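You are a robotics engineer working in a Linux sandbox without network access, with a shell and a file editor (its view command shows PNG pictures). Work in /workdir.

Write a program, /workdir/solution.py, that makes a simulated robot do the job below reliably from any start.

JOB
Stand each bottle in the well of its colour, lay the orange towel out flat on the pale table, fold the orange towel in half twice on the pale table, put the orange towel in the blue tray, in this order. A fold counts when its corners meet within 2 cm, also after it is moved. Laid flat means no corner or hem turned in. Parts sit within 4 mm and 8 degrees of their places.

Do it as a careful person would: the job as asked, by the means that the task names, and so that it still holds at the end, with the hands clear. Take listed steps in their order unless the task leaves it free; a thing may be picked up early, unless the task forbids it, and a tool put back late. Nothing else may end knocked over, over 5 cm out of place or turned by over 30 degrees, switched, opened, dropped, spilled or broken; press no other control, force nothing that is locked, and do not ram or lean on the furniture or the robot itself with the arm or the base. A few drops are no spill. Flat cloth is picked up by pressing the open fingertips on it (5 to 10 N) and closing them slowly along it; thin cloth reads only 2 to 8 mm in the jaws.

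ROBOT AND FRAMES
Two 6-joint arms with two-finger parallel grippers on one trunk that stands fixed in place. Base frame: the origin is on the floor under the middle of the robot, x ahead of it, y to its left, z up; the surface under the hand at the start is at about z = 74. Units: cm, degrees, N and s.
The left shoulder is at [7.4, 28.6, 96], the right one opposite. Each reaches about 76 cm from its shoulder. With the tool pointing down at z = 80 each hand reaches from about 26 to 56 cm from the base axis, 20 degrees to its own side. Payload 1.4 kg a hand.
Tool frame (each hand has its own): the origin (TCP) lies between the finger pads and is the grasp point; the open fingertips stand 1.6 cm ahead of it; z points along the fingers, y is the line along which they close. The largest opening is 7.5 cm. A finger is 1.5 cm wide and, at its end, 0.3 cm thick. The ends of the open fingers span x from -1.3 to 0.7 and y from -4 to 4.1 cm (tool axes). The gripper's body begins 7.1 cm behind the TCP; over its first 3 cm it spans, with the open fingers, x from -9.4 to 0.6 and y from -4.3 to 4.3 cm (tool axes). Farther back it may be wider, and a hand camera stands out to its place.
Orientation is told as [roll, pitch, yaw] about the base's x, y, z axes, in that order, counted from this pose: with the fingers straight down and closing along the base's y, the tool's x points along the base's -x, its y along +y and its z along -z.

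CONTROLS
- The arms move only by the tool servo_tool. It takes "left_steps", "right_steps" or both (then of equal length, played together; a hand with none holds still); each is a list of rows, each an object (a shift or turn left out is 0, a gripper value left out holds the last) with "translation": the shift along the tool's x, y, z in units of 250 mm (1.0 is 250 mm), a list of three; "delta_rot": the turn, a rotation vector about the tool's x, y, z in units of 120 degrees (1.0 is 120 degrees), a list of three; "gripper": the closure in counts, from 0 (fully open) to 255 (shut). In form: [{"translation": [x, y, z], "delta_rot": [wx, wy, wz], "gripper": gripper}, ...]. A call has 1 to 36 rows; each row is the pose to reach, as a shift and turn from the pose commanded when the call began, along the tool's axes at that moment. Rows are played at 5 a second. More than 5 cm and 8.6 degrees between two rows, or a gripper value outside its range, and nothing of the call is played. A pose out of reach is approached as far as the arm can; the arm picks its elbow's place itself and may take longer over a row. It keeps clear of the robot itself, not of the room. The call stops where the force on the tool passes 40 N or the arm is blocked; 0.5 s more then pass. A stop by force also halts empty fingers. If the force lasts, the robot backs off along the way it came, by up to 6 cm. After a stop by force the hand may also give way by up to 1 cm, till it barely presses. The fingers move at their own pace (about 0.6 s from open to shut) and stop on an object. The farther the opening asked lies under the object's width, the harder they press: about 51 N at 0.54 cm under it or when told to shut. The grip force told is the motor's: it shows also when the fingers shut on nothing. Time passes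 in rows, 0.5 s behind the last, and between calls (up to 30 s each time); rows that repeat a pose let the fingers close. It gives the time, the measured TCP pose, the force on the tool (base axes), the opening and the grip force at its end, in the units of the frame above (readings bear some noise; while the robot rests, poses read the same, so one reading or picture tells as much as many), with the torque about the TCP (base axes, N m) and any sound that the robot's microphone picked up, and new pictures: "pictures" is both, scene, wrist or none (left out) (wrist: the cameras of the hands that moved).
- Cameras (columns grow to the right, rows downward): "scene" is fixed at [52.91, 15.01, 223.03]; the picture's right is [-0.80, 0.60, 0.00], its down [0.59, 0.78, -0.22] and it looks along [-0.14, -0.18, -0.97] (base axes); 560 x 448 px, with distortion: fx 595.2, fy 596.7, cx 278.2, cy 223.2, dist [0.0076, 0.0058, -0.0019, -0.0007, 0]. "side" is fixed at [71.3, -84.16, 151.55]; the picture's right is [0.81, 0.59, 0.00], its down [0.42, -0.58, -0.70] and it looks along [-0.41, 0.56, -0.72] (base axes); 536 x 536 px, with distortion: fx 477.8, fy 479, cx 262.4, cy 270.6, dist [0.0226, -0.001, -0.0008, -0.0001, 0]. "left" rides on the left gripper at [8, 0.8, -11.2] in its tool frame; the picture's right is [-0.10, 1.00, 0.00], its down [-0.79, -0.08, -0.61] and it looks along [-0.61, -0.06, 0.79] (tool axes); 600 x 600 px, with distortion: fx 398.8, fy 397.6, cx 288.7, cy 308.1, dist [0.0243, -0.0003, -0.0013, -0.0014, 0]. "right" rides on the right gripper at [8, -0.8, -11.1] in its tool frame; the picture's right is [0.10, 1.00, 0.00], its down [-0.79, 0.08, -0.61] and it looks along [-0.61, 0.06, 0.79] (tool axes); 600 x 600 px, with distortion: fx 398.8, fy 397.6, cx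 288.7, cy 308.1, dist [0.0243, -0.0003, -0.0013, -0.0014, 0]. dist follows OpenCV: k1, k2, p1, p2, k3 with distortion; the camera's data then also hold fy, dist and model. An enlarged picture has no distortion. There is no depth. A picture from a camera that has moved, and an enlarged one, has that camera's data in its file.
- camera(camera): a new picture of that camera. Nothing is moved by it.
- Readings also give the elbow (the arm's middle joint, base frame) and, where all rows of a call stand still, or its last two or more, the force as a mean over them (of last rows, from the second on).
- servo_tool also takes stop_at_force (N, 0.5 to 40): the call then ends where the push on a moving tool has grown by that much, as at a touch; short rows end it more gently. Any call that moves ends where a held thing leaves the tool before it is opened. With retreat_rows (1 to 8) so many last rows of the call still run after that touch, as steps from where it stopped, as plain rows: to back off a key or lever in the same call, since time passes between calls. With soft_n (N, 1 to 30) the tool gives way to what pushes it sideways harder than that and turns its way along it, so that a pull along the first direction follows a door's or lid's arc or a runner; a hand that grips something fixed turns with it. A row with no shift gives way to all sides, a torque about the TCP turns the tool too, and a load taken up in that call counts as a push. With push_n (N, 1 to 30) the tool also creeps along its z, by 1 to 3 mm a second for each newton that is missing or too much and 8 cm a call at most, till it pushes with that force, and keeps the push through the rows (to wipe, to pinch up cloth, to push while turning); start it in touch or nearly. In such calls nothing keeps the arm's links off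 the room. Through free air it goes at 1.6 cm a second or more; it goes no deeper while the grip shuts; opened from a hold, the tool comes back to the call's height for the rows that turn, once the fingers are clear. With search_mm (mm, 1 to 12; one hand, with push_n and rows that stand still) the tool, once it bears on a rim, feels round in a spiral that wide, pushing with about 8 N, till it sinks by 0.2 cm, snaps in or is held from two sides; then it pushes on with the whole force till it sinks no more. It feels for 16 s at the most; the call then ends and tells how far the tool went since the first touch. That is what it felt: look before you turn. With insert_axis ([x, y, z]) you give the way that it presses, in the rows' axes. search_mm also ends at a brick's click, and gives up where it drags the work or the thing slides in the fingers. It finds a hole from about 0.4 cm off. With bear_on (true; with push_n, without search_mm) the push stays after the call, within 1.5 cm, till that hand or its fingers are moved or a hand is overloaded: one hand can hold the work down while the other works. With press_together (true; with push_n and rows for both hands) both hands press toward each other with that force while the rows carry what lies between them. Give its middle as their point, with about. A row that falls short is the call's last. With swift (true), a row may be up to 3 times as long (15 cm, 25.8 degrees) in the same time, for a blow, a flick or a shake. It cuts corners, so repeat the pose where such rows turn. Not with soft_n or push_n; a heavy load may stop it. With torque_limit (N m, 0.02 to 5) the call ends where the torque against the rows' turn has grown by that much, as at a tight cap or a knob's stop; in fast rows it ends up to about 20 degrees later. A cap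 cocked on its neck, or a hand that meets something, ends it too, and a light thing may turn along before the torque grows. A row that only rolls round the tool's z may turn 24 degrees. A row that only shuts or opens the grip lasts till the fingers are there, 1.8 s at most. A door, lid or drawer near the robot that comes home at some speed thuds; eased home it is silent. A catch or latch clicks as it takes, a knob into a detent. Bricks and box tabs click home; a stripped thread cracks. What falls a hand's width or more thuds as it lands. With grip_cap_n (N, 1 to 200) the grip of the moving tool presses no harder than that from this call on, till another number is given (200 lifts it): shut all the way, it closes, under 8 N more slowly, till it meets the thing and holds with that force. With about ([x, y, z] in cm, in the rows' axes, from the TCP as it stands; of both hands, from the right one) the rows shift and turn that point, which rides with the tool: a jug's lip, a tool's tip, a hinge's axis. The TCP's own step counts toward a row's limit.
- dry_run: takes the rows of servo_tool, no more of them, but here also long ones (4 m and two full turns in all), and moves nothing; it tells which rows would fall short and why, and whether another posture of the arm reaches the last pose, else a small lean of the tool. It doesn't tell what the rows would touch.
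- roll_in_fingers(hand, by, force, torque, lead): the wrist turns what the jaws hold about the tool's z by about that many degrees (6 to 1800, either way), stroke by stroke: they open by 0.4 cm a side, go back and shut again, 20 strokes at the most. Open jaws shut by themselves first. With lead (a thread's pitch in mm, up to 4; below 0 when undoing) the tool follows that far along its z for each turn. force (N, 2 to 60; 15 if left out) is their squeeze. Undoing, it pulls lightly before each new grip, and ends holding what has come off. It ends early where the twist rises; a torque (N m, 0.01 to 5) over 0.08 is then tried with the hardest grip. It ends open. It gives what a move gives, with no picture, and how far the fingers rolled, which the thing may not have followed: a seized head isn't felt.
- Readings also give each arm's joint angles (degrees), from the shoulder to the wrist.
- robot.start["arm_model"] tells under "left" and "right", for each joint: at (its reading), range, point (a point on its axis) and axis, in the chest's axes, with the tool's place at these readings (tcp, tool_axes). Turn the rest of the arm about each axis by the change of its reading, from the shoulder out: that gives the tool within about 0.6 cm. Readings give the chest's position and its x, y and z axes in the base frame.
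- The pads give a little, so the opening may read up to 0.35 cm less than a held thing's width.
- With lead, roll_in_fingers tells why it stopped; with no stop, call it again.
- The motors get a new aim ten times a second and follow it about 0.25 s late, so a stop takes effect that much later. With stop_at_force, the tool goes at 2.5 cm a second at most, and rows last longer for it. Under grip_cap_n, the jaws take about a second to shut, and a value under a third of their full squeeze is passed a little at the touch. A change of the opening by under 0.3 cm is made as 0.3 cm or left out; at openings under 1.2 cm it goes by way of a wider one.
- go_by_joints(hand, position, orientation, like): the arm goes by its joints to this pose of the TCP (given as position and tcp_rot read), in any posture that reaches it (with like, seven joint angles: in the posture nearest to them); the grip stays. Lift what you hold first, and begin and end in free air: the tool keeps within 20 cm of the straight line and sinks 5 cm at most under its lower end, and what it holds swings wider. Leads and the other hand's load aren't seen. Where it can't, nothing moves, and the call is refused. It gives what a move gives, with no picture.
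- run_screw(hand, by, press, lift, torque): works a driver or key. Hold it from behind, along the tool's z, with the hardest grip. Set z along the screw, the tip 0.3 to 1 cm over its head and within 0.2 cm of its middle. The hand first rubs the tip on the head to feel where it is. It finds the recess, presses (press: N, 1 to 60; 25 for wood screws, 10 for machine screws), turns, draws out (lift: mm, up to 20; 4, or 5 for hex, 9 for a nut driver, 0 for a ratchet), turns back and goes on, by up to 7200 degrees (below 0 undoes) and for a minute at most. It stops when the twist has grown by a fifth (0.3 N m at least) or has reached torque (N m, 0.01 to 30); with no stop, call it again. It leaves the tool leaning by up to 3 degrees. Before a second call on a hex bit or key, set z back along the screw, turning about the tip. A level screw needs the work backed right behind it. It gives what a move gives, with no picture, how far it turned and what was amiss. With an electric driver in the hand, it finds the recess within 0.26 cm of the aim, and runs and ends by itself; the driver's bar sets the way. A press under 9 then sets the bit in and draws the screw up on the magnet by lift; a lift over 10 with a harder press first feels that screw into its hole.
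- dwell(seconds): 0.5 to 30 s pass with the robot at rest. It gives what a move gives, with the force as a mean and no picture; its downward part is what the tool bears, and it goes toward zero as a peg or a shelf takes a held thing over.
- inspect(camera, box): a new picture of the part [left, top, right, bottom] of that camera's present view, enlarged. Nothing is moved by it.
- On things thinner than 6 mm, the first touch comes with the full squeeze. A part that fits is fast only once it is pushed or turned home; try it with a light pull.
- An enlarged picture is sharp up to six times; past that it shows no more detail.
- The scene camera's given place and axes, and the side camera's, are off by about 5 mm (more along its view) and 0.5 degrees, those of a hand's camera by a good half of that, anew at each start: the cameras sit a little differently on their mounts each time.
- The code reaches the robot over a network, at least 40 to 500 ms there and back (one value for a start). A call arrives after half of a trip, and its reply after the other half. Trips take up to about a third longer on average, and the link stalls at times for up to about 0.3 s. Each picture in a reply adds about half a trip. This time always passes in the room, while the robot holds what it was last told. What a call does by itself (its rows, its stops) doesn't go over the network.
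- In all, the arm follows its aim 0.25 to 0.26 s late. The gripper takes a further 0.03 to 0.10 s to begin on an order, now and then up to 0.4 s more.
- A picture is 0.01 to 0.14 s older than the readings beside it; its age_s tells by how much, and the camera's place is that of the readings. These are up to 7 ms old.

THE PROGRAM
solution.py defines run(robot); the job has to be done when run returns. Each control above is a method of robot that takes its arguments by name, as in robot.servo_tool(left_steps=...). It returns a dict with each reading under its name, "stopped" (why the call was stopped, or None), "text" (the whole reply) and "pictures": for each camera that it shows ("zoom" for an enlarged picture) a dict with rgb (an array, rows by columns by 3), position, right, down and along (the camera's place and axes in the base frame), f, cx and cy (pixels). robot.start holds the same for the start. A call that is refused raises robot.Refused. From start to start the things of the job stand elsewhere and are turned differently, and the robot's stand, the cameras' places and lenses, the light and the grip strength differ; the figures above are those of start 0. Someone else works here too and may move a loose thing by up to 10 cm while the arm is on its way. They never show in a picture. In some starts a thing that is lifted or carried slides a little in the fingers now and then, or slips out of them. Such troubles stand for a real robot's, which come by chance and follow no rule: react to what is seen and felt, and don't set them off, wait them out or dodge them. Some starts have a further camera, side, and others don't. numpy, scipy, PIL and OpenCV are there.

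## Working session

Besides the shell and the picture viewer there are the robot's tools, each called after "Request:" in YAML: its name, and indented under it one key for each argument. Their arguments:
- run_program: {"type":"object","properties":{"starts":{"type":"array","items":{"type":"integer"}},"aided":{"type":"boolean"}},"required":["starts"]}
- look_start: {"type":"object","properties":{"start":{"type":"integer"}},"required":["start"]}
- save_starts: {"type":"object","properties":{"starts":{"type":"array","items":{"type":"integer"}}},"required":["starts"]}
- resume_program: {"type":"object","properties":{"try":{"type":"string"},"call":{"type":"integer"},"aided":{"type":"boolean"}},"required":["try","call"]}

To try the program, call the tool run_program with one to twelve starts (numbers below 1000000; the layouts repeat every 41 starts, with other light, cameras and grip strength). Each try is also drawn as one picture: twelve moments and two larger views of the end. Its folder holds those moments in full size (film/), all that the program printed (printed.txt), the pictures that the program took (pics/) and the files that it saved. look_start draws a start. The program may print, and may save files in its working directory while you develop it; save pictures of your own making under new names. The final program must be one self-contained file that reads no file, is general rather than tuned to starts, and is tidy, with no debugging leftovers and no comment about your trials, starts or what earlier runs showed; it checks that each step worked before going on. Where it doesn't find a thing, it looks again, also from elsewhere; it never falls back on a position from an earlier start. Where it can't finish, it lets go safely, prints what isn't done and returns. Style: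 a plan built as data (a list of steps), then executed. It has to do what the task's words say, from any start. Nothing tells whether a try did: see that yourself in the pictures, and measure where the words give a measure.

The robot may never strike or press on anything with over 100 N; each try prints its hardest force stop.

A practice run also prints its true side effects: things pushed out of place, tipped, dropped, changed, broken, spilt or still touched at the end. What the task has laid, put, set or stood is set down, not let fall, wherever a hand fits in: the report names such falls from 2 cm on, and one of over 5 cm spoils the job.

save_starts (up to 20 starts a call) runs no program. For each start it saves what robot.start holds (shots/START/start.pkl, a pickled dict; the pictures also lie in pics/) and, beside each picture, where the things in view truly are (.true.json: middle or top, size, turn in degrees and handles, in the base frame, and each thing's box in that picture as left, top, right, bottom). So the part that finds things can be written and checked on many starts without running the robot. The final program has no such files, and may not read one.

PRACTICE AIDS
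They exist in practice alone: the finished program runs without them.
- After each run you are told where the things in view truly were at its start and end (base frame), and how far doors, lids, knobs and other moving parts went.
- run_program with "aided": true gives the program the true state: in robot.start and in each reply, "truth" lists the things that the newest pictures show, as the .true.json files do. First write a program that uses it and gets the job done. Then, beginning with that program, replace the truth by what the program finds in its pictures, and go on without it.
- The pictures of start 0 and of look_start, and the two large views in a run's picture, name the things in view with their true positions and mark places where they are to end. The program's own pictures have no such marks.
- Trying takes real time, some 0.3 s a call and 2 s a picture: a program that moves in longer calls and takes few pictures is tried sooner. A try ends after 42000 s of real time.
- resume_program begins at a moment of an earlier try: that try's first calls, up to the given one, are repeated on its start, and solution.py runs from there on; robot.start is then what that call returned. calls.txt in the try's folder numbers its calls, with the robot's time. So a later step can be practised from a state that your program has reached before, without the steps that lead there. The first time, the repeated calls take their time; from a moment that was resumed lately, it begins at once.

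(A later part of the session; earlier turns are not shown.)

```bash
cd /workdir; sed -n 1,420p src/p8_towel.py
```

```text
# ---------------------------------------------------------------- laying the towel flat

WORK_AREA = Grid((17, -62), (70, 16), 4)
HIGH_REACH = 73.8


def survey_tray(rig, room):
    for _ in range(3):
        view = rig.look(TABLE.corners())
        with contextlib.suppress(Trouble):
            room.tray = find_tray(view, behind_arms(rig, view.table_points()))
            break
    return view


def survey_towel(rig, room, height=LAYER):
    """With the arms out of the way, find the tray and the towel's outline, and check the bottles."""
    raise_hands(rig, room.obstacles())
    clear_view(rig, np.vstack([*WORK_AREA.points(), placed(room.holder.pose, WELLS + 5 * UP)]),
               room.obstacles())
    view, hidden = survey_tray(rig, room), partial(behind_arms, rig)
    rough = find_towel(view, hidden).points[::8]
    room.towel = find_towel(rig.look(np.vstack([rough + way for way in circle(3, count=8)])),
                            hidden, height)
    dbg_towel(room)  #dbg
    if not all(shows_seated(view, room, colour) for colour in filter(room.seated, COLOURS)):
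        dbg("RESURVEY")  #dbg
        room.bottles = {}
        survey_bench(rig, room)


def plan_lane(obstacles):
    """The room beside the flat towel where it fits best, and the frame of its near edge there."""
    x, y, facing = combinations((23, 25, 27), np.arange(-24, 3, 0.5), range(-16, 17, 4))
    x += abs(facing) / 5
    hems = at_height(combinations(np.linspace(-3, 48, 35), TOWEL_WIDTH * np.r_[-0.5, 0.5]).T, 0)
    points = at_height(np.c_[x, y], BOARD_Z)[:, None] + hems @ turn_by(-facing[:, None] * UP)
    gap = np.min([box_distance(box, at_height(points, box.pose.p[2])).min(1) for box in obstacles], 0)
    best = np.argmin(np.maximum(6 - gap, 0) ** 2 + 99 * (gap < -0.4) + ((x - 23) / 2) ** 2
                     + ((y + 5) / 8) ** 2 + (facing / 8) ** 2)
    return gap[best], frame([x[best], y[best], TABLE_Z], facing[best])


def push_tray(rig, room, by):
    """Push the tray's outer wall: from within to move it aside, and from without to bring it back."""
    before, obstacles = room.tray.p, room.obstacles(but=["tray"])
    wall = -TRAY_SIZE[1] / 2 + 0.2 + 0.9 * np.sign(by)
    tips = placed(room.tray, [[0, wall + 2 * np.sign(by), 2], [0, wall - by, 2]])
    yaw, lean = combinations(bearing(room.tray.R[:, 1]) - np.r_[0, 180], range(-24, 25, 8))[..., None]
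    ways = tip_pose(tips, attitude(yaw + [0, 0], lean))
    cost = (lean[:, 0] / 10) ** 2 + awkwardness(rig, "right", ways, obstacles, 7.0).max(1)
    cost += awkwardness(rig, "right", aloft(chosen(ways, np.s_[:, 0])), obstacles, 7.0)
    dbg("push tray", by, cost.min(), yaw[cost.argmin()], lean[cost.argmin()])  #dbg
    if np.isinf(cost.min()):
        raise Trouble("the tray's wall is out of reach")
    start, end = (chosen(ways, (cost.argmin(), k)) for k in (0, 1))
    hover(rig, {"right": start}, room.obstacles(), 7.0)
    rig.go("right", start, stop_at_force=12)
    room.tray_shift += by
    rig.move({"right": [end, shifted(end, unit(start.p - end.p))]}, speed=5)
    rig.move({"right": [shifted(rig.arms["right"].aim, 4 * UP)]})
    survey_towel(rig, room)
    dbg("tray moved", (before - room.tray.p) @ room.tray.R)  #dbg
    room.tray_shift += np.clip((before - room.tray.p) @ room.tray.R[:, 1] / by - 1, -1, 0.3) * by


def spare_room(room, by=0.0):
    """The room beside the flat towel if the tray is moved aside by so much."""
    tray = slab(shifted(room.tray, -by * room.tray.R[:, 1]), TRAY_SIZE, 0.5)
    return plan_lane(room.obstacles(but=["tray"]) + [tray])[0]


def make_room(rig, room):
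    """Move the tray aside as far as the towel needs, over bare table only."""
    need = next((by for by in (3, 4.5, 6, 7.5, 9) if spare_room(room, by) > 4.3), 10)
    beyond = TRAY_SIZE[1] / 2 + np.arange(3.0, need + 2)
    rows = placed(room.tray, at_height(combinations(-beyond, range(-17, 18))[::-1].T, 0))
    clear_view(rig, rows, room.obstacles())
    view = rig.look(rows)
    taken = (sample(wooden(view), view.pixel(rows)) < 0.5) & view.shows(rows, 2) & ~behind_arms(rig, rows)
    blocked = beyond[taken.reshape(len(beyond), -1).mean(1) > 0.15] - TRAY_SIZE[1] / 2
    dbg("make room", need, taken.reshape(len(beyond), -1).mean(1))  #dbg
    by = np.min(blocked - 1.5, initial=need)
    if by < 1:
        raise Trouble("there is no bare table beside the tray")
    push_tray(rig, room, by)


def confirm_towel(rig, room, hand, point):
    """Make sure, by the camera of a hovering hand, that the towel still lies as it did at this point."""
    view, loop = rig.hand_view(hand), room.towel.points
    inward = unit(np.cross(UP, np.roll(loop, -8, 0) - np.roll(loop, 8, 0)))
    near = norm((loop - point)[:, :2]) < 9
    bare = wooden(view) & (tint(view)[..., 0] < 0.24)
    cloth = coloured(view, "orange") & (view.rgb[..., 0] > 110)
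    for depth, wrong in ((2.5, bare), (-2.5, cloth)):
        probes = np.array([at_height(loop + depth * inward, z)[near] for z in (TABLE_Z, point[2])])
        seen = view.shows(probes).all(0)
        dbg("confirm", hand, depth, seen.sum(), np.sum(sample(wrong, view.pixel(probes)).min(0) > 0.5))  #dbg
        if np.sum(sample(wrong, view.pixel(probes)).min(0) > 0.5) > 0.3 * seen.sum() + 3:
            raise Trouble("the towel is not where it was")


def take_corners(rig, room, corners, pinches, then, freedom):
    """Pinch up two corners of the towel; gives the hands' poses, and the points that they pinned."""
    cost, poses = plan_pinches(rig, pinches, room.obstacles(), freedom, then, play=3.3 * freedom)
    dbg("take corners", cost, {h: (yaw_of(p.R).round(), p.R[:, 2]) for h, p in poses.items()})  #dbg
    if np.isinf(cost):
        raise Trouble("the towel's corners are out of reach")
    hover(rig, poses, room.obstacles(), pinches["left"].opening)
    for hand, corner in zip(HANDS, corners):
        confirm_towel(rig, room, hand, at_height(corner, pinches[hand].anchor[2] + 0.8))
    pinned = pinch_cloth(rig, pinches, poses)
    dbg_hold(rig)  #dbg
    return poses, pinned


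def corner_pairs(outline):
    """Pairs of a left and a right corner, the likeliest ends of a near, short edge first."""
    pairs = []
    for left, right in itertools.permutations(find_corners(outline), 2):
        line, apart = edge_between(left.point, right.point), norm(left.point - right.point)
        facing = abs(bearing(line.R[:, 0]))
        if facing < 100 and 9 < apart < 36:
            cloth = local(line, outline.points)[:, 0]
            doubt = (np.sqrt(min(left.flaw, 16)) + np.sqrt(min(right.flaw, 16))
                     + max(facing - 30, 0) / 10 + line.p[0] / 4 + min(-cloth.min(), cloth.max()) / 3
                     + abs(apart - TOWEL_WIDTH) / (4 if apart < TOWEL_WIDTH else 2))
            pairs.append((doubt, left, right))
    return [pair[1:] for pair in sorted(pairs, key=lambda pair: pair[0])]


def open_edge(outline):
    """The left and right end of a short edge that lies open toward the robot, if there is one."""
    if area_within(outline.points) < 0.5 * TOWEL_LENGTH * TOWEL_WIDTH:
        return None
    for left, right in corner_pairs(outline):
        facing = bearing(left.point - right.point) - 90
        if (abs(norm(left.point - right.point) - TOWEL_WIDTH + 0.8) < 1.8 and abs(facing) < 45
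                and all(corner.flaw < 6 and abs(wrapped(bearing(corner.inward) - facing + 45 * side)) < 20
                        for corner, side in ((left, 1), (right, -1)))):
            return left.point, right.point
    return None


def tip_pinches(outline, tip, depth):
    """Pinches at a tip of the towel, and beside it in case it lies against something."""
    for steps in (0, 10, -10, 20, -20):
        loop = np.roll(outline.points, -norm(outline.points - tip).argmin() - steps, 0)
        inward = unit(np.cross(UP, loop[10] - loop[-10]))
        yield Pinch(loop[0] + depth * inward + 1.4 * UP, bearing(inward), 6.2, 8.0 if depth < 6.2 else 3.0)


def take_tip(rig, room, lane, hands, tips, depth=4.3):
    """Pinch up the first of these tips that is in reach; gives the hand and its yaw to the cloth."""
    for tip, hand in itertools.product(tips, hands):
        later = Pose(placed(lane, [15, 12 * HANDS[hand], 10]), lane.R @ turn("z", -18 * HANDS[hand]))
        for pinch in tip_pinches(room.towel, tip, depth + 0.5 * (room.misses % 3)):
            then = {hand: joined(later, inverted(frame(pinch.anchor, pinch.inward)))}
            # Only one way round leaves the wrist the turn that it needs to hang the towel up.
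            cost, poses = plan_pinches(rig, {hand: pinch}, room.obstacles(), 12, then, [90 * HANDS[hand]])
            dbg("tip", hand, pinch.anchor, round(pinch.inward), cost)  #dbg
            if np.isfinite(cost):
                hover(rig, poses, room.obstacles(), pinch.opening)
                room.misses += 1
                pinch_cloth(rig, {hand: pinch}, poses)
                room.misses = 0
                return hand, yaw_to_cloth(pinch, poses[hand])
    raise Trouble("no tip of the towel is in reach")


def tips_near(outline, spot, spread):
    """The outline's tips, those first that are likeliest the corner which is looked for at a spot."""
    return [corner.point for corner in sorted(find_corners(outline), key=lambda corner: (
        norm(corner.point - spot) / spread + np.sqrt(min(corner.flaw, 25))))]


# The yaw of a hand to cloth that it caught from below, and that so leaves it on its camera's side.
CAUGHT = 180
HANG_HEIGHT = 67.0
# The places (back, down) from which a hand comes to catch the hanging towel's end.
CATCHING = [(9, 2.5), (6, 2.5), (3, 2.5), (-0.3, 2.5), (-0.3, 0)]


def hang(rig, room, lane, hand, yaw):
    """Let the towel hang from one hand alone, high over the lane."""
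    other = opposite(hand)
    if rig.arms[other].opening < 3:
        rig.set_jaws([other], FULL_OPENING, rest=2)
    raise_hands(rig, room.obstacles(), [other])
    make_way(rig, other, room.obstacles() + [hanging_room(rig, hand)])
    over = partial(station, {hand: yaw}, Pose(lane.p * [1, 0.55, 1], lane.R), 15)
    halfway = (rig.arms[hand].tip[2] - TABLE_Z + HANG_HEIGHT) / 2
    carry(rig, [over(halfway, 0, -110, 60, 45), over(HANG_HEIGHT, 0, -180, 40, 90)], room.obstacles(), speed=18)


def hanging_room(rig, hand):
    return Box(frame(rig.arms[hand].tip - 28 * UP, 0), 16 * UP, 9.0)


def level_poses(rig, hand, point, obstacles, places, lean, roll, dislike):
    """Nearly level poses that face a point from these places (back, down).

    dislike gives the cost of the bearing that they face.
    """
    yaw, more, twist = combinations(range(-140, 141, 10), (-20, -13, -6, 0, 6), (-30, -15, 0, 15, 30))
    R = attitude(yaw, lean + more) @ turn_by(np.outer(roll + twist, UP))
    poses = [Pose(point - back * heading(yaw) - down * UP, R) for back, down in places]
    motion = norm(inverse(hand, poses[0]) - inverse(hand, rig.arms[hand].aim))
    obstacles, other = obstacles + [PLATE_BERTH, ball(shoulder(hand), 8.5)], rig.arms[opposite(hand)].aim
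    cost = dislike(yaw) + (more / 12) ** 2 + (twist / 25) ** 2 + (motion / 150) ** 2 + np.max(
        [awkwardness(rig, hand, pose, obstacles, FULL_OPENING, other) for pose in poses], axis=0)
    k = cost.argmin(); dbg("level pose", hand, point, yaw[k], lean + more[k], roll + twist[k], cost[k])  #dbg
    if np.isinf(cost.min()):
        raise Trouble("the hanging towel's end is out of reach")
    return [chosen(pose, cost.argmin()) for pose in poses]


def find_lowest(rig, room, hand):
    """The lowest point of the hanging towel, as a hand's camera sees it from two sides at its level."""
    top, obstacles = rig.arms[opposite(hand)].tip, room.obstacles()
    lowest, sights, barred = top - 49 * UP, [], []

    def tried_already(yaw):
        return sum((np.maximum(45 - abs(wrapped(yaw - bearing(way))), 0) / 12) ** 2
                   for way in barred + [ray for _, ray in sights[-1:]])

    for _ in range(6):
        pose, = level_poses(rig, hand, lowest, obstacles, [(15, -4)], 72, 0, tried_already)
        try:
            approach(rig, {hand: pose}, obstacles + [hanging_room(rig, opposite(hand))],
                     opening=FULL_OPENING, rest=1)
        except Trouble:
            dbg("BARRED", sys.exc_info()[1])  #dbg
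            barred.append(pose.R[:, 2])
            continue
        sight = sight_lowest(rig.hand_view(hand))
        if not sight:
            lowest = top + 0.75 * (lowest - top)
        elif abs(sight[1][2]) > 0.22:
            lowest = lowest + 0.7 * (crossing([sight], lowest)[0] - lowest)
        else:
            sights = sights[-1:] + [sight]
            lowest, miss = crossing(sights, lowest)
            dbg("lowest", lowest - top, miss, sight[1]); dbg("     ", *_true_towel())  #dbg
            if sights[0][1] @ sight[1] < 0.95 and miss < 1.3 and norm((lowest - top)[:2]) < 16:
                return lowest
        lowest = top + np.clip(lowest - top, [-10, -10, -55], [10, 10, -22])
    raise Trouble("the hanging towel's end cannot be made out")


def catch_lowest(rig, room, hand):
    """Take the lowest point of the hanging towel, which is always a corner.

    The hand comes from its own side, so that the towel does not wind round its arm later, and
    with its camera up, so that its slanting fingers reach no cloth higher up.
    """
    top, obstacles = rig.arms[opposite(hand)].tip, room.obstacles()
    for attempt in range(3):
        goal = find_lowest(rig, room, hand) + (1.9 + 0.7 * attempt) * UP
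        start, *way = level_poses(rig, hand, goal, obstacles, CATCHING, 80, 180,
                                  lambda yaw: heading(yaw) @ (goal - top) / 4 + 3 * (HANDS[hand] * yaw > -45))
        approach(rig, {hand: start}, obstacles + [hanging_room(rig, opposite(hand))])
        rig.go(hand, *way, speed=14)
        if PICS: rig.hand_view(hand)  #dbg
        rig.set_jaws([hand], 0.0)
        for _ in range(3):
            rig.call("dwell", seconds=0.8)
            if rig.arms[hand].opening < 1:
                break
        if PICS: rig.hand_view(hand); dbg("caught", hand_span(rig), rig.arms[hand].opening, *_true_towel())  #dbg
        if hand in holding(rig):
            return
        rig.go(hand, start, opening=FULL_OPENING)
    raise Trouble(f"the {hand} hand missed the hanging towel's end")


def tip_over(rig, room, lane, yaws, high):
    """Turn the towel that hangs from the high hand end over end, with the other hand at its foot."""
    length = 0.92 * hand_span(rig)
    span = max(0.54 * length, 19)
    top, drop = HANG_HEIGHT - 5, np.sqrt(max(length ** 2 - span ** 2, 0))
    first, last = (station(yaws, shifted(lane, HANDS[hand] * (6 - span / 2) * lane.R[:, 1]), 15,
                           paired(hand, top, top - drop), span, paired(hand, -140, -60), 60,
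                           paired(hand, 70, 30)) for hand in (high, opposite(high)))
    level = station(yaws, lane, 13, top - drop / 2, max(length, span), -90, 60, 30)
    if PICS: carry(rig, [first, level], room.obstacles(), speed=18); dbg_side(rig, 32)  #dbg
    if PICS: return carry(rig, [last], room.obstacles(), speed=18)  #dbg
    carry(rig, [first, level, last], room.obstacles(), speed=18)


# Speed, rest and places (ahead, height) that lay a hanging towel away from the robot. Its free end
# has to touch down slowly and at a flat angle, or the hem gets tucked under.
LAYING_AWAY = [(12, 4, [(1.5, 45.5)]), (6, 0, [(3, 44.5), (18, 37.5)]), (15, 0, [(26, 28), (33, 17), (37, 5)])]


def take_next_tip(rig, room, lane, hands, spot):
    """Let the first of these hands go, and pinch up the tip of the towel that lies near a spot."""
    let_go(rig, {hands[0]: lane.R[:, 0]}, room.obstacles())
    clear_view(rig, spot + circle(12), room.obstacles(), hands)
    room.towel = find_towel(rig.look_around(spot, 26), partial(behind_arms, rig))
    dbg_side(rig)  #dbg
    tips = [tip for tip in tips_near(room.towel, spot, 2.5) if norm(tip - spot) < 15]
    return take_tip(rig, room, lane, hands, tips[:2])


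def trail_corner(rig, room, lane, hand):
    """Trail a caught corner out and pinch it from the table, so that the towel hangs open from it."""
    hang(rig, room, lane, hand, CAUGHT)
    carry(rig, [station({hand: CAUGHT}, lane, ahead, height, 12, -150, 60, lean) for ahead, height, lean
                in ((9, 42, 45), (8, 19, 40), (19, 12, 35), (30, 3, 25))], room.obstacles(), speed=17)
    spot = at_height(rig.arms[hand].tip, TABLE_Z) + 2 * lane.R[:, 0]
    return take_next_tip(rig, room, lane, [hand, opposite(hand)], spot)


def exchange_corner(rig, room, lane, yaws, hand):
    """Lay a hand's end of the diagonal away, and take the corner beside the other end; gives its yaw."""
    pair = partial(paired, hand)
    for speed, rest, places in LAYING_AWAY:
        carry(rig, [station(yaws, lane, pair(ahead, 9), pair(height + 1, 9), 24, pair(-130, -50), 60, pair(45, 0))
                    for ahead, height in places], room.obstacles(), speed=speed, rest=rest)
    return take_next_tip(rig, room, lane, [hand], placed(lane, [8, 12 * HANDS[hand], 0]))[1]


def stretch(rig, room, lane, yaws):
    """Lift the towel and draw it taut between the hands; gives the span for that."""
    over, slack = partial(station, yaws, lane, 12), max(0.85 * hand_span(rig), 17)
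    carry(rig, [over(24, slack, -SPLAY, 60), over(42, slack, -10, 60)], room.obstacles())
    carry(rig, [over(42, 52, -35, 60)], room.obstacles(), stop_at_force=7)
    dbg("span", slack, hand_span(rig) - 0.7)  #dbg
    dbg_side(rig, 32)  #dbg
    return hand_span(rig) - 0.7


def take_short_edge(rig, room, lane, unfolding):
    """Go from corner to corner of the crumpled towel, up to a short edge; gives the yaws and span.

    The hand that came second leads the next time, since its side of the towel hangs out best.
    """
    spot = placed(lane, [5, 12 * HANDS[room.lead], 0])
    tips = tips_near(room.towel, spot, 9) + list(room.towel.points[::30])
    # With both fingertips on the cloth, a pinch takes the top layer alone and so undoes folds.
    high, yaw = take_tip(rig, room, lane, [room.lead, opposite(room.lead)], tips, 7.2 if unfolding else 4.3)
    for _ in range(5):
        low = room.lead = opposite(high)
        dbg_cap()  #dbg
        yaws = {high: yaw, low: CAUGHT}
        hang(rig, room, lane, high, yaw)
        catch_lowest(rig, room, low)
        diagonal = hand_span(rig) > 43.5
        tip_over(rig, room, lane, yaws, high)
        if diagonal:
            yaws[low] = exchange_corner(rig, room, lane, yaws, low)
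            span = stretch(rig, room, lane, yaws)
            if 20.5 < span < 31.5:
                return yaws, span
        else:
            high, yaw = trail_corner(rig, room, lane, low)
    raise Trouble("no short edge of the towel came to hand")


def shake_out(rig, room, lane, yaws, span):
    """Lay the hanging towel away from the robot, so that its free end lies open."""
    for speed, rest, places in LAYING_AWAY:
        carry(rig, [station(yaws, lane, *place, span, 0, 60) for place in places], room.obstacles(),
              speed=speed, rest=rest)
    let_go(rig, dict.fromkeys(yaws, -lane.R[:, 0]), room.obstacles())


def hand_span(rig):
    return norm(rig.arms["left"].tip - rig.arms["right"].tip)


def lift_edge(rig, room, lane, corners):
    """Lift the towel by the corners of its near edge; gives the hands' yaws, and their span when taut."""
    line, pinches, then = edge_between(*corners), {}, {}
    for (hand, side), corner in zip(HANDS.items(), corners):
        anchor = corner + line.R @ [3.5, -2.7 * side, LAYER]
        pinches[hand] = Pinch(anchor, bearing(line.R[:, 0]) - side * SPLAY, 5.8, 1.5)
        end = Pose(placed(lane, local(line, anchor) + 3 * UP), lane.R)
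        then[hand] = joined(end, inverted(Pose(anchor, line.R)))
    poses, pinned = take_corners(rig, room, corners, pinches, then, 6)
    yaws = {hand: yaw_to_cloth(pinches[hand], poses[hand]) for hand in HANDS}
    span = TOWEL_WIDTH + 0.8 - (corners[0] - pinned["left"] + pinned["right"] - corners[1]) @ line.R[:, 1]
    carry(rig, [station(yaws, line, 4, 9, span, -SPLAY, 30), station(yaws, line, 8, 28, span, -SPLAY / 2, 45)],
          room.obstacles(), speed=16)
    return yaws, span


def draw_out(rig, room, lane, yaws, span):
    """Set the hanging towel's free end down far away, and draw the rest back to the robot."""
    over, obstacles = partial(station, yaws, lane), room.obstacles()
    reach = next(ahead for ahead in np.arange(52, 0, -0.5) if all(
        norm((placed(lane, [ahead, side * span / 2, 0]) - shoulder(hand))[:2]) < HIGH_REACH
        for hand, side in HANDS.items()))
    carry(rig, [over(26, 47, span, 0, 60), over(reach, 45.5, span, 0, 60)], obstacles, speed=16, rest=4)
    carry(rig, [over(reach - back, height, span, 0, 60) for back, height in ((0, 43.3), (3, 41.3), (7, 38.5))],
          obstacles, speed=6)
    carry(rig, [over(reach - 19, 27, span, -10, 45), over(max(reach - 30, 11), 16, span, -20, 30),
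                over(6.5, 7, span, -SPLAY, 20), over(0.5, 1.6, span, -SPLAY, 15)],
          obstacles + [PLATE_BERTH._replace(rounding=3.8)], speed=11)
    dbg_hold(rig)  #dbg
    let_go(rig, {hand: -lane.R @ heading(-side * SPLAY) for hand, side in HANDS.items()},
           obstacles, (0.7, 1.8))


def flatten_towel(rig, room):
    """Hanging free opens one end of the towel, so it is laid out one way and then the other."""
    lane, edge = plan_lane(room.obstacles())[1], room.laid != "folded" and open_edge(room.towel)
    room.tries["edge"] += 1
    if edge and room.tries["edge"] == 2:
        slide_towel(rig, room, edge_between(*edge), 0, [6],
                    [((5, aside), (5, -aside)) for aside in (11, 9)])
        survey_towel(rig, room)
        return
    if edge and room.tries["edge"] < 5:
        yaws, span = lift_edge(rig, room, lane, edge)
        lay_out = draw_out if room.laid is shake_out else shake_out
    else:
        unfolding, room.laid = room.laid == "folded", None
```

```bash
cd /workdir; sed -n 420,662p src/p8_towel.py; cat src/p9_job.py
```

```text
        unfolding, room.laid = room.laid == "folded", None
        yaws, span = take_short_edge(rig, room, lane, unfolding)
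        lay_out = shake_out
    room.laid, room.tries["edge"] = lay_out, 0
    lay_out(rig, room, lane, yaws, span)
    dbg("LAID", lay_out.__name__)  #dbg
    survey_towel(rig, room)


def lies_flat(room):
    sharp = [corner for corner in find_corners(room.towel) if corner.flaw < 8]
    return len(sharp) == 4 and has_size(room, WHOLE_WIDTH, WHOLE_LENGTH, 1.2)


# ---------------------------------------------------------------- folding and putting away

WHOLE_LENGTH, WHOLE_WIDTH = (43.5, 46.2), (27.8, 31.6)
HALF_LENGTH, HALF_WIDTH = (20.0, 23.8), (11.5, 16.9)

# A fold lifts so many layers, with pinches (depth, opening, tilt) that are set in from the sides.
# The hands rise to the places (ahead, height) of lift, then follow arc to where the far edge is,
# and end short of it and to its left.
Fold = namedtuple("Fold", "layers pinch insets lift arc short aside")
# The second fold leaves the inner layers too long by the way round its crease. The first one is laid
# aside by half of that, so that both pairs of corners share it.
FIRST_FOLD = Fold(1, (4.6, 6.7, 3.0), (-2.7, 2.7), [(0, 9), (-3.5, 20)],
                  [(-18, 16), (-9, 13.5), (-3, 6.5)], (0.3, 0.3), 1.0)
SECOND_FOLD = Fold(2, (4.6, 6.7, 6.5), (-2.8, 2.5), [(2, 6), (6, 8.5)],
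                   [(-10, 10.5), (-5, 8.5), (-2, 4.5)], (0.2, 0.4), -0.35)
SHARES = np.linspace(0, 1, 7)
TUNE = dict(bite=2.0, high=12, aside=-0.5)


def plan_slide(rig, obstacles, frames, twist, spots):
    """The cost and the hands' ways for sliding the towel through frames by two spots on it."""
    yaw, lean, later = combinations(range(-180, 180, 15), *[range(-36, 37, 12)] * 2)[..., None]
    R = attitude(yaw + SHARES * twist, lean + SHARES * (later - lean))
    ways = {hand: tip_pose(frames.p + frames.R @ at_height(spot, 2 * LAYER), R)
            for hand, spot in zip(HANDS, spots)}
    return best_pair(ways, {
        hand: (np.hypot(lean, later)[:, 0] / 30) ** 2
        + awkwardness(rig, hand, way, obstacles, 6.0).max(1)
        + awkwardness(rig, hand, aloft(chosen(way, np.s_[:, 0])), obstacles, 6.0)
        for hand, way in ways.items()})


def slide_towel(rig, room, now, facing, places, holds, inward=0.0):
    """Press open fingers on the towel, and slide it to one of these places by one of these holds.

    It turns in the middle of the lane, if need be only part of the way, and then goes inward
    by a share of the way to the robot's middle.
    """
    obstacles, plans = room.obstacles(), []
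    lane = plan_lane(obstacles)[1]
    for part, ahead, spots in itertools.product((1, 0.5), places, holds):
        twist = part * wrapped(bearing(lane.R[:, 0]) + facing - bearing(now.R[:, 0]))
        path = (np.outer(np.minimum(2 * SHARES, 1), placed(lane, [ahead, 0, 0]) - now.p)
                + np.outer(SHARES ** 3, [0, min(-inward * lane.p[1], 3) * (part == 1), 0]))
        frames = Pose(now.p + path, turn("z", SHARES * twist) @ now.R)
        plans.append(plan_slide(rig, obstacles, frames, twist, spots))
        dbg("slide", spots, twist, plans[-1][0], {h: (yaw_of(w.R)[[0, -1]], w.R[[0, -1], 2, 0]) for h, w in plans[-1][1].items()})  #dbg
        if plans[-1][0] < 4:
            break
    cost, ways = min(plans, key=lambda plan: plan[0])
    if np.isinf(cost):
        raise Trouble("the towel cannot be slid from where it lies")
    hover(rig, {hand: chosen(way, 0) for hand, way in ways.items()}, obstacles, 6.0)
    rig.travel({hand: [chosen(way, 0)] for hand, way in ways.items()}, speed=8, loaded=True)
    rig.travel({hand: [chosen(way, k) for k in (0, 0, 0, *range(len(way.p)))]
                for hand, way in ways.items()}, speed=5, push_n=2)
    rig.move({hand: [shifted(arm.aim, 2.5 * UP)] for hand, arm in rig.arms.items()})


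def turn_towel(rig, room):
    """Slide the halved towel round, so that its hems lie to the right."""
    sheet = fit_sheet(room.towel)
    facing = bearing(sheet.pose.R[:, 0]) - 90 * (sheet.sides[0] < sheet.sides[1])
    slide_towel(rig, room, frame(sheet.pose.p, facing), -95, (17.8, 15.5),
                [((-7.5, 10.5), (7.5, -10.5)), ((-8, 6), (7.5, -11.5))], 0.22)
    survey_towel(rig, room, 2 * LAYER)


def edge_pinches(fold, corners):
    """The pinches at the towel's near corners, and the motion that takes each to the fold's end."""
    near, (depth, opening, tilt), pinches, then = edge_between(*corners[:2]), fold.pinch, {}, {}
    for hand, corner, inset, pitch in zip(HANDS, corners, fold.insets, (20, 0)):
        anchor = corner + near.R @ [depth, inset, fold.layers * LAYER]
        pinches[hand] = Pinch(anchor, bearing(near.R[:, 0]), opening, tilt)
        end = Pose(anchor + near.R @ [TOWEL_WIDTH - 2 * depth, 0, 2], near.R @ turn("y", -pitch))
        then[hand] = joined(end, inverted(Pose(anchor, near.R)))
    return pinches, then


def fold_over(rig, room, fold):
    """Lay the towel's near edge on its far one.

    The hands turn about the line between them only, or the edge would go slack and ruck up.
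    """
    sheet, obstacles, height = fit_sheet(room.towel), room.obstacles(), fold.layers * LAYER
    near, width = edge_between(*sheet.corners[:2]), max(sheet.sides[0], sheet.sides[2] - 0.5)
    pinches, then = edge_pinches(fold, sheet.corners)
    poses, pinned = take_corners(rig, room, sheet.corners, pinches, then, 1.5)
    dbg("layers", [a.opening for a in rig.arms.values()], [(pinned[h] - c) @ near.R for h, c in zip(HANDS, sheet.corners)])  #dbg
    if min(arm.opening for arm in rig.arms.values()) < 0.42 * (fold.layers - 1):
        raise Trouble("a layer of the towel was left behind")
    held, span = edge_between(*pinned.values()), norm(pinned["left"] - pinned["right"]) + 0.3
    room.laid = "folded"

    def arc(line, places):
        return [({hand: Pose(placed(line, [ahead, side * span / 2, rise]), line.R @ held.R.T @ poses[hand].R)
                  for hand, side in HANDS.items()}, 5) for ahead, rise in places]

    carry(rig, arc(held, fold.lift), obstacles, 0.03, speed=12)
    view = rig.look(placed(near, rectangle(30, 38) + [26, 0, 0]))
    far = find_far_edge(find_towel(view, partial(behind_arms, rig), height), near, sheet.sides[2] + 0.3)
    dbg("far edge", far.p, local(edge_between(*sheet.corners[[3, 2]]), far.p), bearing(far.R[:, 0]) - bearing(sheet.corners[3] - sheet.corners[2]) + 90)  #dbg
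    dbg_side(rig, 18)  #dbg
    end = edge_between(*(
        placed(far, (pinned[hand] - corner) @ near.R * [-1, 1, 0] + [-short, side * width / 2 + fold.aside, 0])
        for (hand, side), corner, short in zip(HANDS.items(), sheet.corners, fold.short)))
    carry(rig, arc(end, fold.arc), obstacles, 0.03, speed=10)
    carry(rig, arc(end, [(0, 0.8 + 2 * height)]), obstacles, 0.03, speed=5)
    dbg_hold(rig, True)  #dbg
    let_go(rig, dict.fromkeys(HANDS, far.R[:, 0]), obstacles, (2.2, 3.3))
    room.packet_facing = 0.0
    survey_towel(rig, room, 2 * height)


def lies_in_reach(rig, room, fold):
    """Whether the towel lies well for a fold; with each attempt, less is asked."""
    pinches, then = edge_pinches(fold, fit_sheet(room.towel).corners)
    room.tries[fold.layers] += 1
    dbg("in reach", fold.layers, plan_pinches(rig, pinches, room.obstacles(), 1.5, then, play=5)[0])  #dbg
    return plan_pinches(rig, pinches, room.obstacles(), 1.5, then, play=5)[0] < 12 * room.tries[fold.layers]


def halve_towel(rig, room):
    """Fold the flat towel, or first slide it away from the robot if the hands need the room."""
    sheet = fit_sheet(room.towel)
    if sheet.corners[:2, 0].min() > 23.8 and lies_in_reach(rig, room, FIRST_FOLD):
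        fold_over(rig, room, FIRST_FOLD)
    else:
        slide_towel(rig, room, sheet.pose, 0, [24.7],
                    [((ahead, 10), (ahead, -10)) for ahead in (7, 4, 1)])
        survey_towel(rig, room)


def quarter_towel(rig, room):
    if lies_in_reach(rig, room, SECOND_FOLD):
        fold_over(rig, room, SECOND_FOLD)
    else:
        turn_towel(rig, room)


def has_size(room, across, ahead, ragged=2.4):
    """Whether the towel is a neat rectangle whose sides are within these bounds."""
    sheet = fit_sheet(room.towel)
    least, most = np.transpose(2 * [across, ahead])
    return sheet.ragged < ragged and np.all((least < sheet.sides) & (sheet.sides < most))


def is_turned(room):
    return has_size(room, HALF_LENGTH, WHOLE_WIDTH) and abs(bearing(fit_sheet(room.towel).pose.R[:, 0])) < 25


def is_halved(room):
    return has_size(room, WHOLE_WIDTH, HALF_LENGTH) or has_size(room, HALF_LENGTH, WHOLE_WIDTH)


def is_quartered(room, ragged=2.4):
    return has_size(room, HALF_LENGTH, HALF_WIDTH, ragged) or has_size(room, HALF_WIDTH, HALF_LENGTH, ragged)


def is_stowed(room):
    inside = np.all(abs(local(room.tray, room.towel.points))[:, :2] < TRAY_SIZE[:2] / 2)
    return inside and is_quartered(room, 4)


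def tray_walls(tray):
    length, width, height = TRAY_SIZE
    return [slab(shifted(tray, tray.R @ [x * length / 2, y * width / 2, 0]),
                 np.array([abs(y) * length, abs(x) * width, height]) + 0.2)
            for x, y in ((1, 0), (-1, 0), (0, 1), (0, -1))]


def take_spine(rig, room, spine):
    """Nip the folded towel's second crease like a book's spine; gives the hand's yaw to it.

    A deeper bite would take in more of the upper half than of the lower, and drag it askew.
    """
    hand, obstacles, widths = "right", room.obstacles(), np.r_[np.arange(6.5, 1.2, -0.5), 0]
    pinch = Pinch(placed(spine, [TUNE["bite"], TUNE["aside"], 5.8]), bearing(spine.R[:, 0]), widths[0], 56.0)
    later = Pose(spine.p + [0, -15, 5], turn("yz", [pinch.tilt, 60]))
    cost, poses = plan_pinches(rig, {hand: pinch}, obstacles, 4, {hand: joined(later, inverted(spine))})
    dbg("spine", cost, yaw_of(poses[hand].R), poses[hand].R[:, 2])  #dbg
    if np.isinf(cost):
        raise Trouble("the folded towel is out of reach")
    hover(rig, poses, obstacles, pinch.opening)
    confirm_towel(rig, room, hand, spine.p + 3.5 * UP)
    descend(rig, hand, poses[hand], 0.2)
    aim = rig.arms[hand].aim
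    rig.move({hand: [closed_to(pinch, aim, max(width, 1)) for width in widths]}, opening=widths)
    check_hold(rig, [hand])
    dbg_hold(rig)  #dbg
    return yaw_to_cloth(pinch, aim)


def put_in_tray(rig, room):
    """Tow the folded towel over the tray's rim by its spine: hanging free would fan out its corners."""
    corners = fit_sheet(room.towel).corners
    spine = max((edge_between(corners[k - 1], corners[k]) for k in range(4)),
                key=lambda edge: edge.R[:, 0] @ heading(room.packet_facing))
    yaw = take_spine(rig, room, spine)
    middle = Pose(placed(spine, [7.3, 0, 0]), spine.R)

    def towed(line, ahead, height, tilt):
        R = line.R @ attitude(yaw, 0, -np.sign(yaw) * tilt)
        return {"right": Pose(placed(line, [ahead - 5.8, TUNE["aside"], height]), R)}, 12

    for _ in range(3):
        tray = room.tray
        goal = frame(tray.p, 90 + 0.65 * bearing(tray.R[:, 0]))
        way, twist = placed(goal, [25, 0, 0]) - middle.p, turn_vector(goal.R @ middle.R.T)
        # The towel is pulled as early in its turn as can be, and pushed as late.
        frames = [Pose(middle.p + np.minimum(share * way, share ** 2 * way),
                       turn_by(share * twist) @ middle.R) for share in np.linspace(0, 1, 5)]
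        room.packet_facing, middle = 60, frames[-1]
        carry(rig, [towed(line, 0, 2.6, 20) for line in frames], room.obstacles(), speed=5)
        survey_tray(rig, room)
        if norm(room.tray.p - tray.p) < 2:
            break
    obstacles, room.packet_facing = room.obstacles(but=["tray"]) + tray_walls(room.tray), 90
    high = TUNE["high"]
    carry(rig, [towed(goal, 21.3, high, 10)], obstacles, speed=7); dbg_side(rig, 18)  #dbg
    carry(rig, [towed(goal, 15, high + 0.5, 6)], obstacles, speed=7); dbg_side(rig, 18)  #dbg
    carry(rig, [towed(goal, 7.5, high, 6)], obstacles, speed=7)
    dbg_side(rig, 18)  #dbg
    carry(rig, [towed(goal, *place) for place in ((4, 0.6 * high, 6), (0, 2.6, 10))], obstacles, speed=7)
    dbg_side(rig, 18)  #dbg
    rig.set_jaws(["right"], [1.5, 2.5, 3.5, 4.5])
    survey_towel(rig, room, 4 * LAYER)


# ---------------------------------------------------------------- the job

# act makes one attempt and looks at its outcome, and done judges that outcome. After a mishap,
# recover puts down what the hands hold and looks afresh. needs is the step whose outcome this one
# builds on, and after are steps that go before it but that it can do without.
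Step = namedtuple("Step", "name act done recover attempts needs after", defaults=[None, ()])


def recover_bottles(rig, room):
    if not holds_bottle(rig, room):
        room.held = None
        rig.set_jaws(HANDS, 3.9, grip_cap_n=200)
    survey_bench(rig, room)
    if room.held:
        park_bottle(rig, room)


def recover_towel(rig, room):
    """Lay down whatever cloth the hands still hold, and look at it afresh."""
    tips = {hand: rig.arms[hand].tip for hand in holding(rig)}
    top = max((tip[2] for tip in tips.values()), default=TABLE_Z)
    tips = {hand: tip for hand, tip in tips.items() if tip[2] > top - 12}
    with contextlib.suppress(Trouble):
        for hand in set(HANDS) - set(tips):
            rig.set_jaws([hand], 5.0, rest=2)
            raise_hands(rig, room.obstacles(), [hand])
            if top > TABLE_Z + 24:
                make_way(rig, hand, room.obstacles())
        if tips:
            way = placed(plan_lane(room.obstacles())[1], [30, 0, 0]) - np.mean(list(tips.values()), 0)
            way *= top > TABLE_Z + 24
            carry(rig, [({hand: Pose(at_height(tip + along * way, tip[2] + down * (TABLE_Z + 3.5 - tip[2])),
                                     rig.arms[hand].aim.R) for hand, tip in tips.items()}, 40)
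                        for along, down in ((0.7, 0.3), (1, 1))], room.obstacles(but=["tray"]), speed=12)
    rig.set_jaws(HANDS, 5.0)
    survey_towel(rig, room)


def build_plan():
    """The steps of the job, in their order."""
    ready = Step("calibrate the arms and the cameras", calibrate, lambda room: room.calibrated,
                 lambda rig, room: raise_hands(rig, []), 3)
    bench = Step("find the bottles' holder", survey_bench, lambda room: room.holder,
                 recover_bottles, 3, ready)
    bottles = Step("stand each bottle in its well", seat_next_bottle, all_seated,
                   recover_bottles, 30, bench)
    found = Step("find the towel and the tray", survey_towel, lambda room: room.towel and room.tray,
                 recover_towel, 3, bench)
    roomy = Step("make room for the towel", make_room, lambda room: spare_room(room) > 3.6,
                 recover_towel, 3)
    flat = Step("lay the towel out flat", flatten_towel, lies_flat, recover_towel, 30,
                found, [bottles, roomy])
    halved = Step("fold the towel in half", halve_towel, is_halved, recover_towel, 16,
                  flat, [bottles])
    turned = Step("turn the halved towel", turn_towel, is_turned, recover_towel, 10, halved)
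    quartered = Step("fold the towel in half again", quarter_towel, is_quartered, recover_towel, 10, turned)
    stowed = Step("put the towel in the tray", put_in_tray, is_stowed, recover_towel, 8,
                  quartered, [bottles])
    tidy = Step("put the tray back", lambda rig, room: push_tray(rig, room, -room.tray_shift),
                lambda room: abs(room.tray_shift) < 2, recover_towel, 3)
    return [ready, bench, bottles, found, flat, halved, turned, quartered, stowed, tidy]


def carry_out(rig, room, step):
    """Attempt a step until it is done, making good the steps that go before it if need be."""
    while not step.done(room):
        if room.tries[step.name] >= step.attempts or step.needs and not carry_out(rig, room, step.needs):
            return False
        for earlier in step.after:
            carry_out(rig, room, earlier)
        room.tries[step.name] += 1
        dbg("STEP", step.name, room.tries[step.name]); dbg_cap(60 if "flat" in step.name else 200)  #dbg
        for action in (step.act, step.recover, step.recover, step.recover):
            try:
                action(rig, room)
                break
            except (Trouble, ValueError, cv2.error) as trouble:
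                print(f"{step.name}: {trouble}")
                dbg("TROUBLE", trouble, "" if isinstance(trouble, Trouble) else traceback.format_exc())  #dbg
    return True


def run(robot):
    rig, room, undone = Rig(robot), Room(), []
    for step in build_plan():
        if step.needs in undone or not carry_out(rig, room, step):
            undone.append(step)
    print("Not done: " + "; ".join(step.name for step in undone) if undone else "The job is done.")
```

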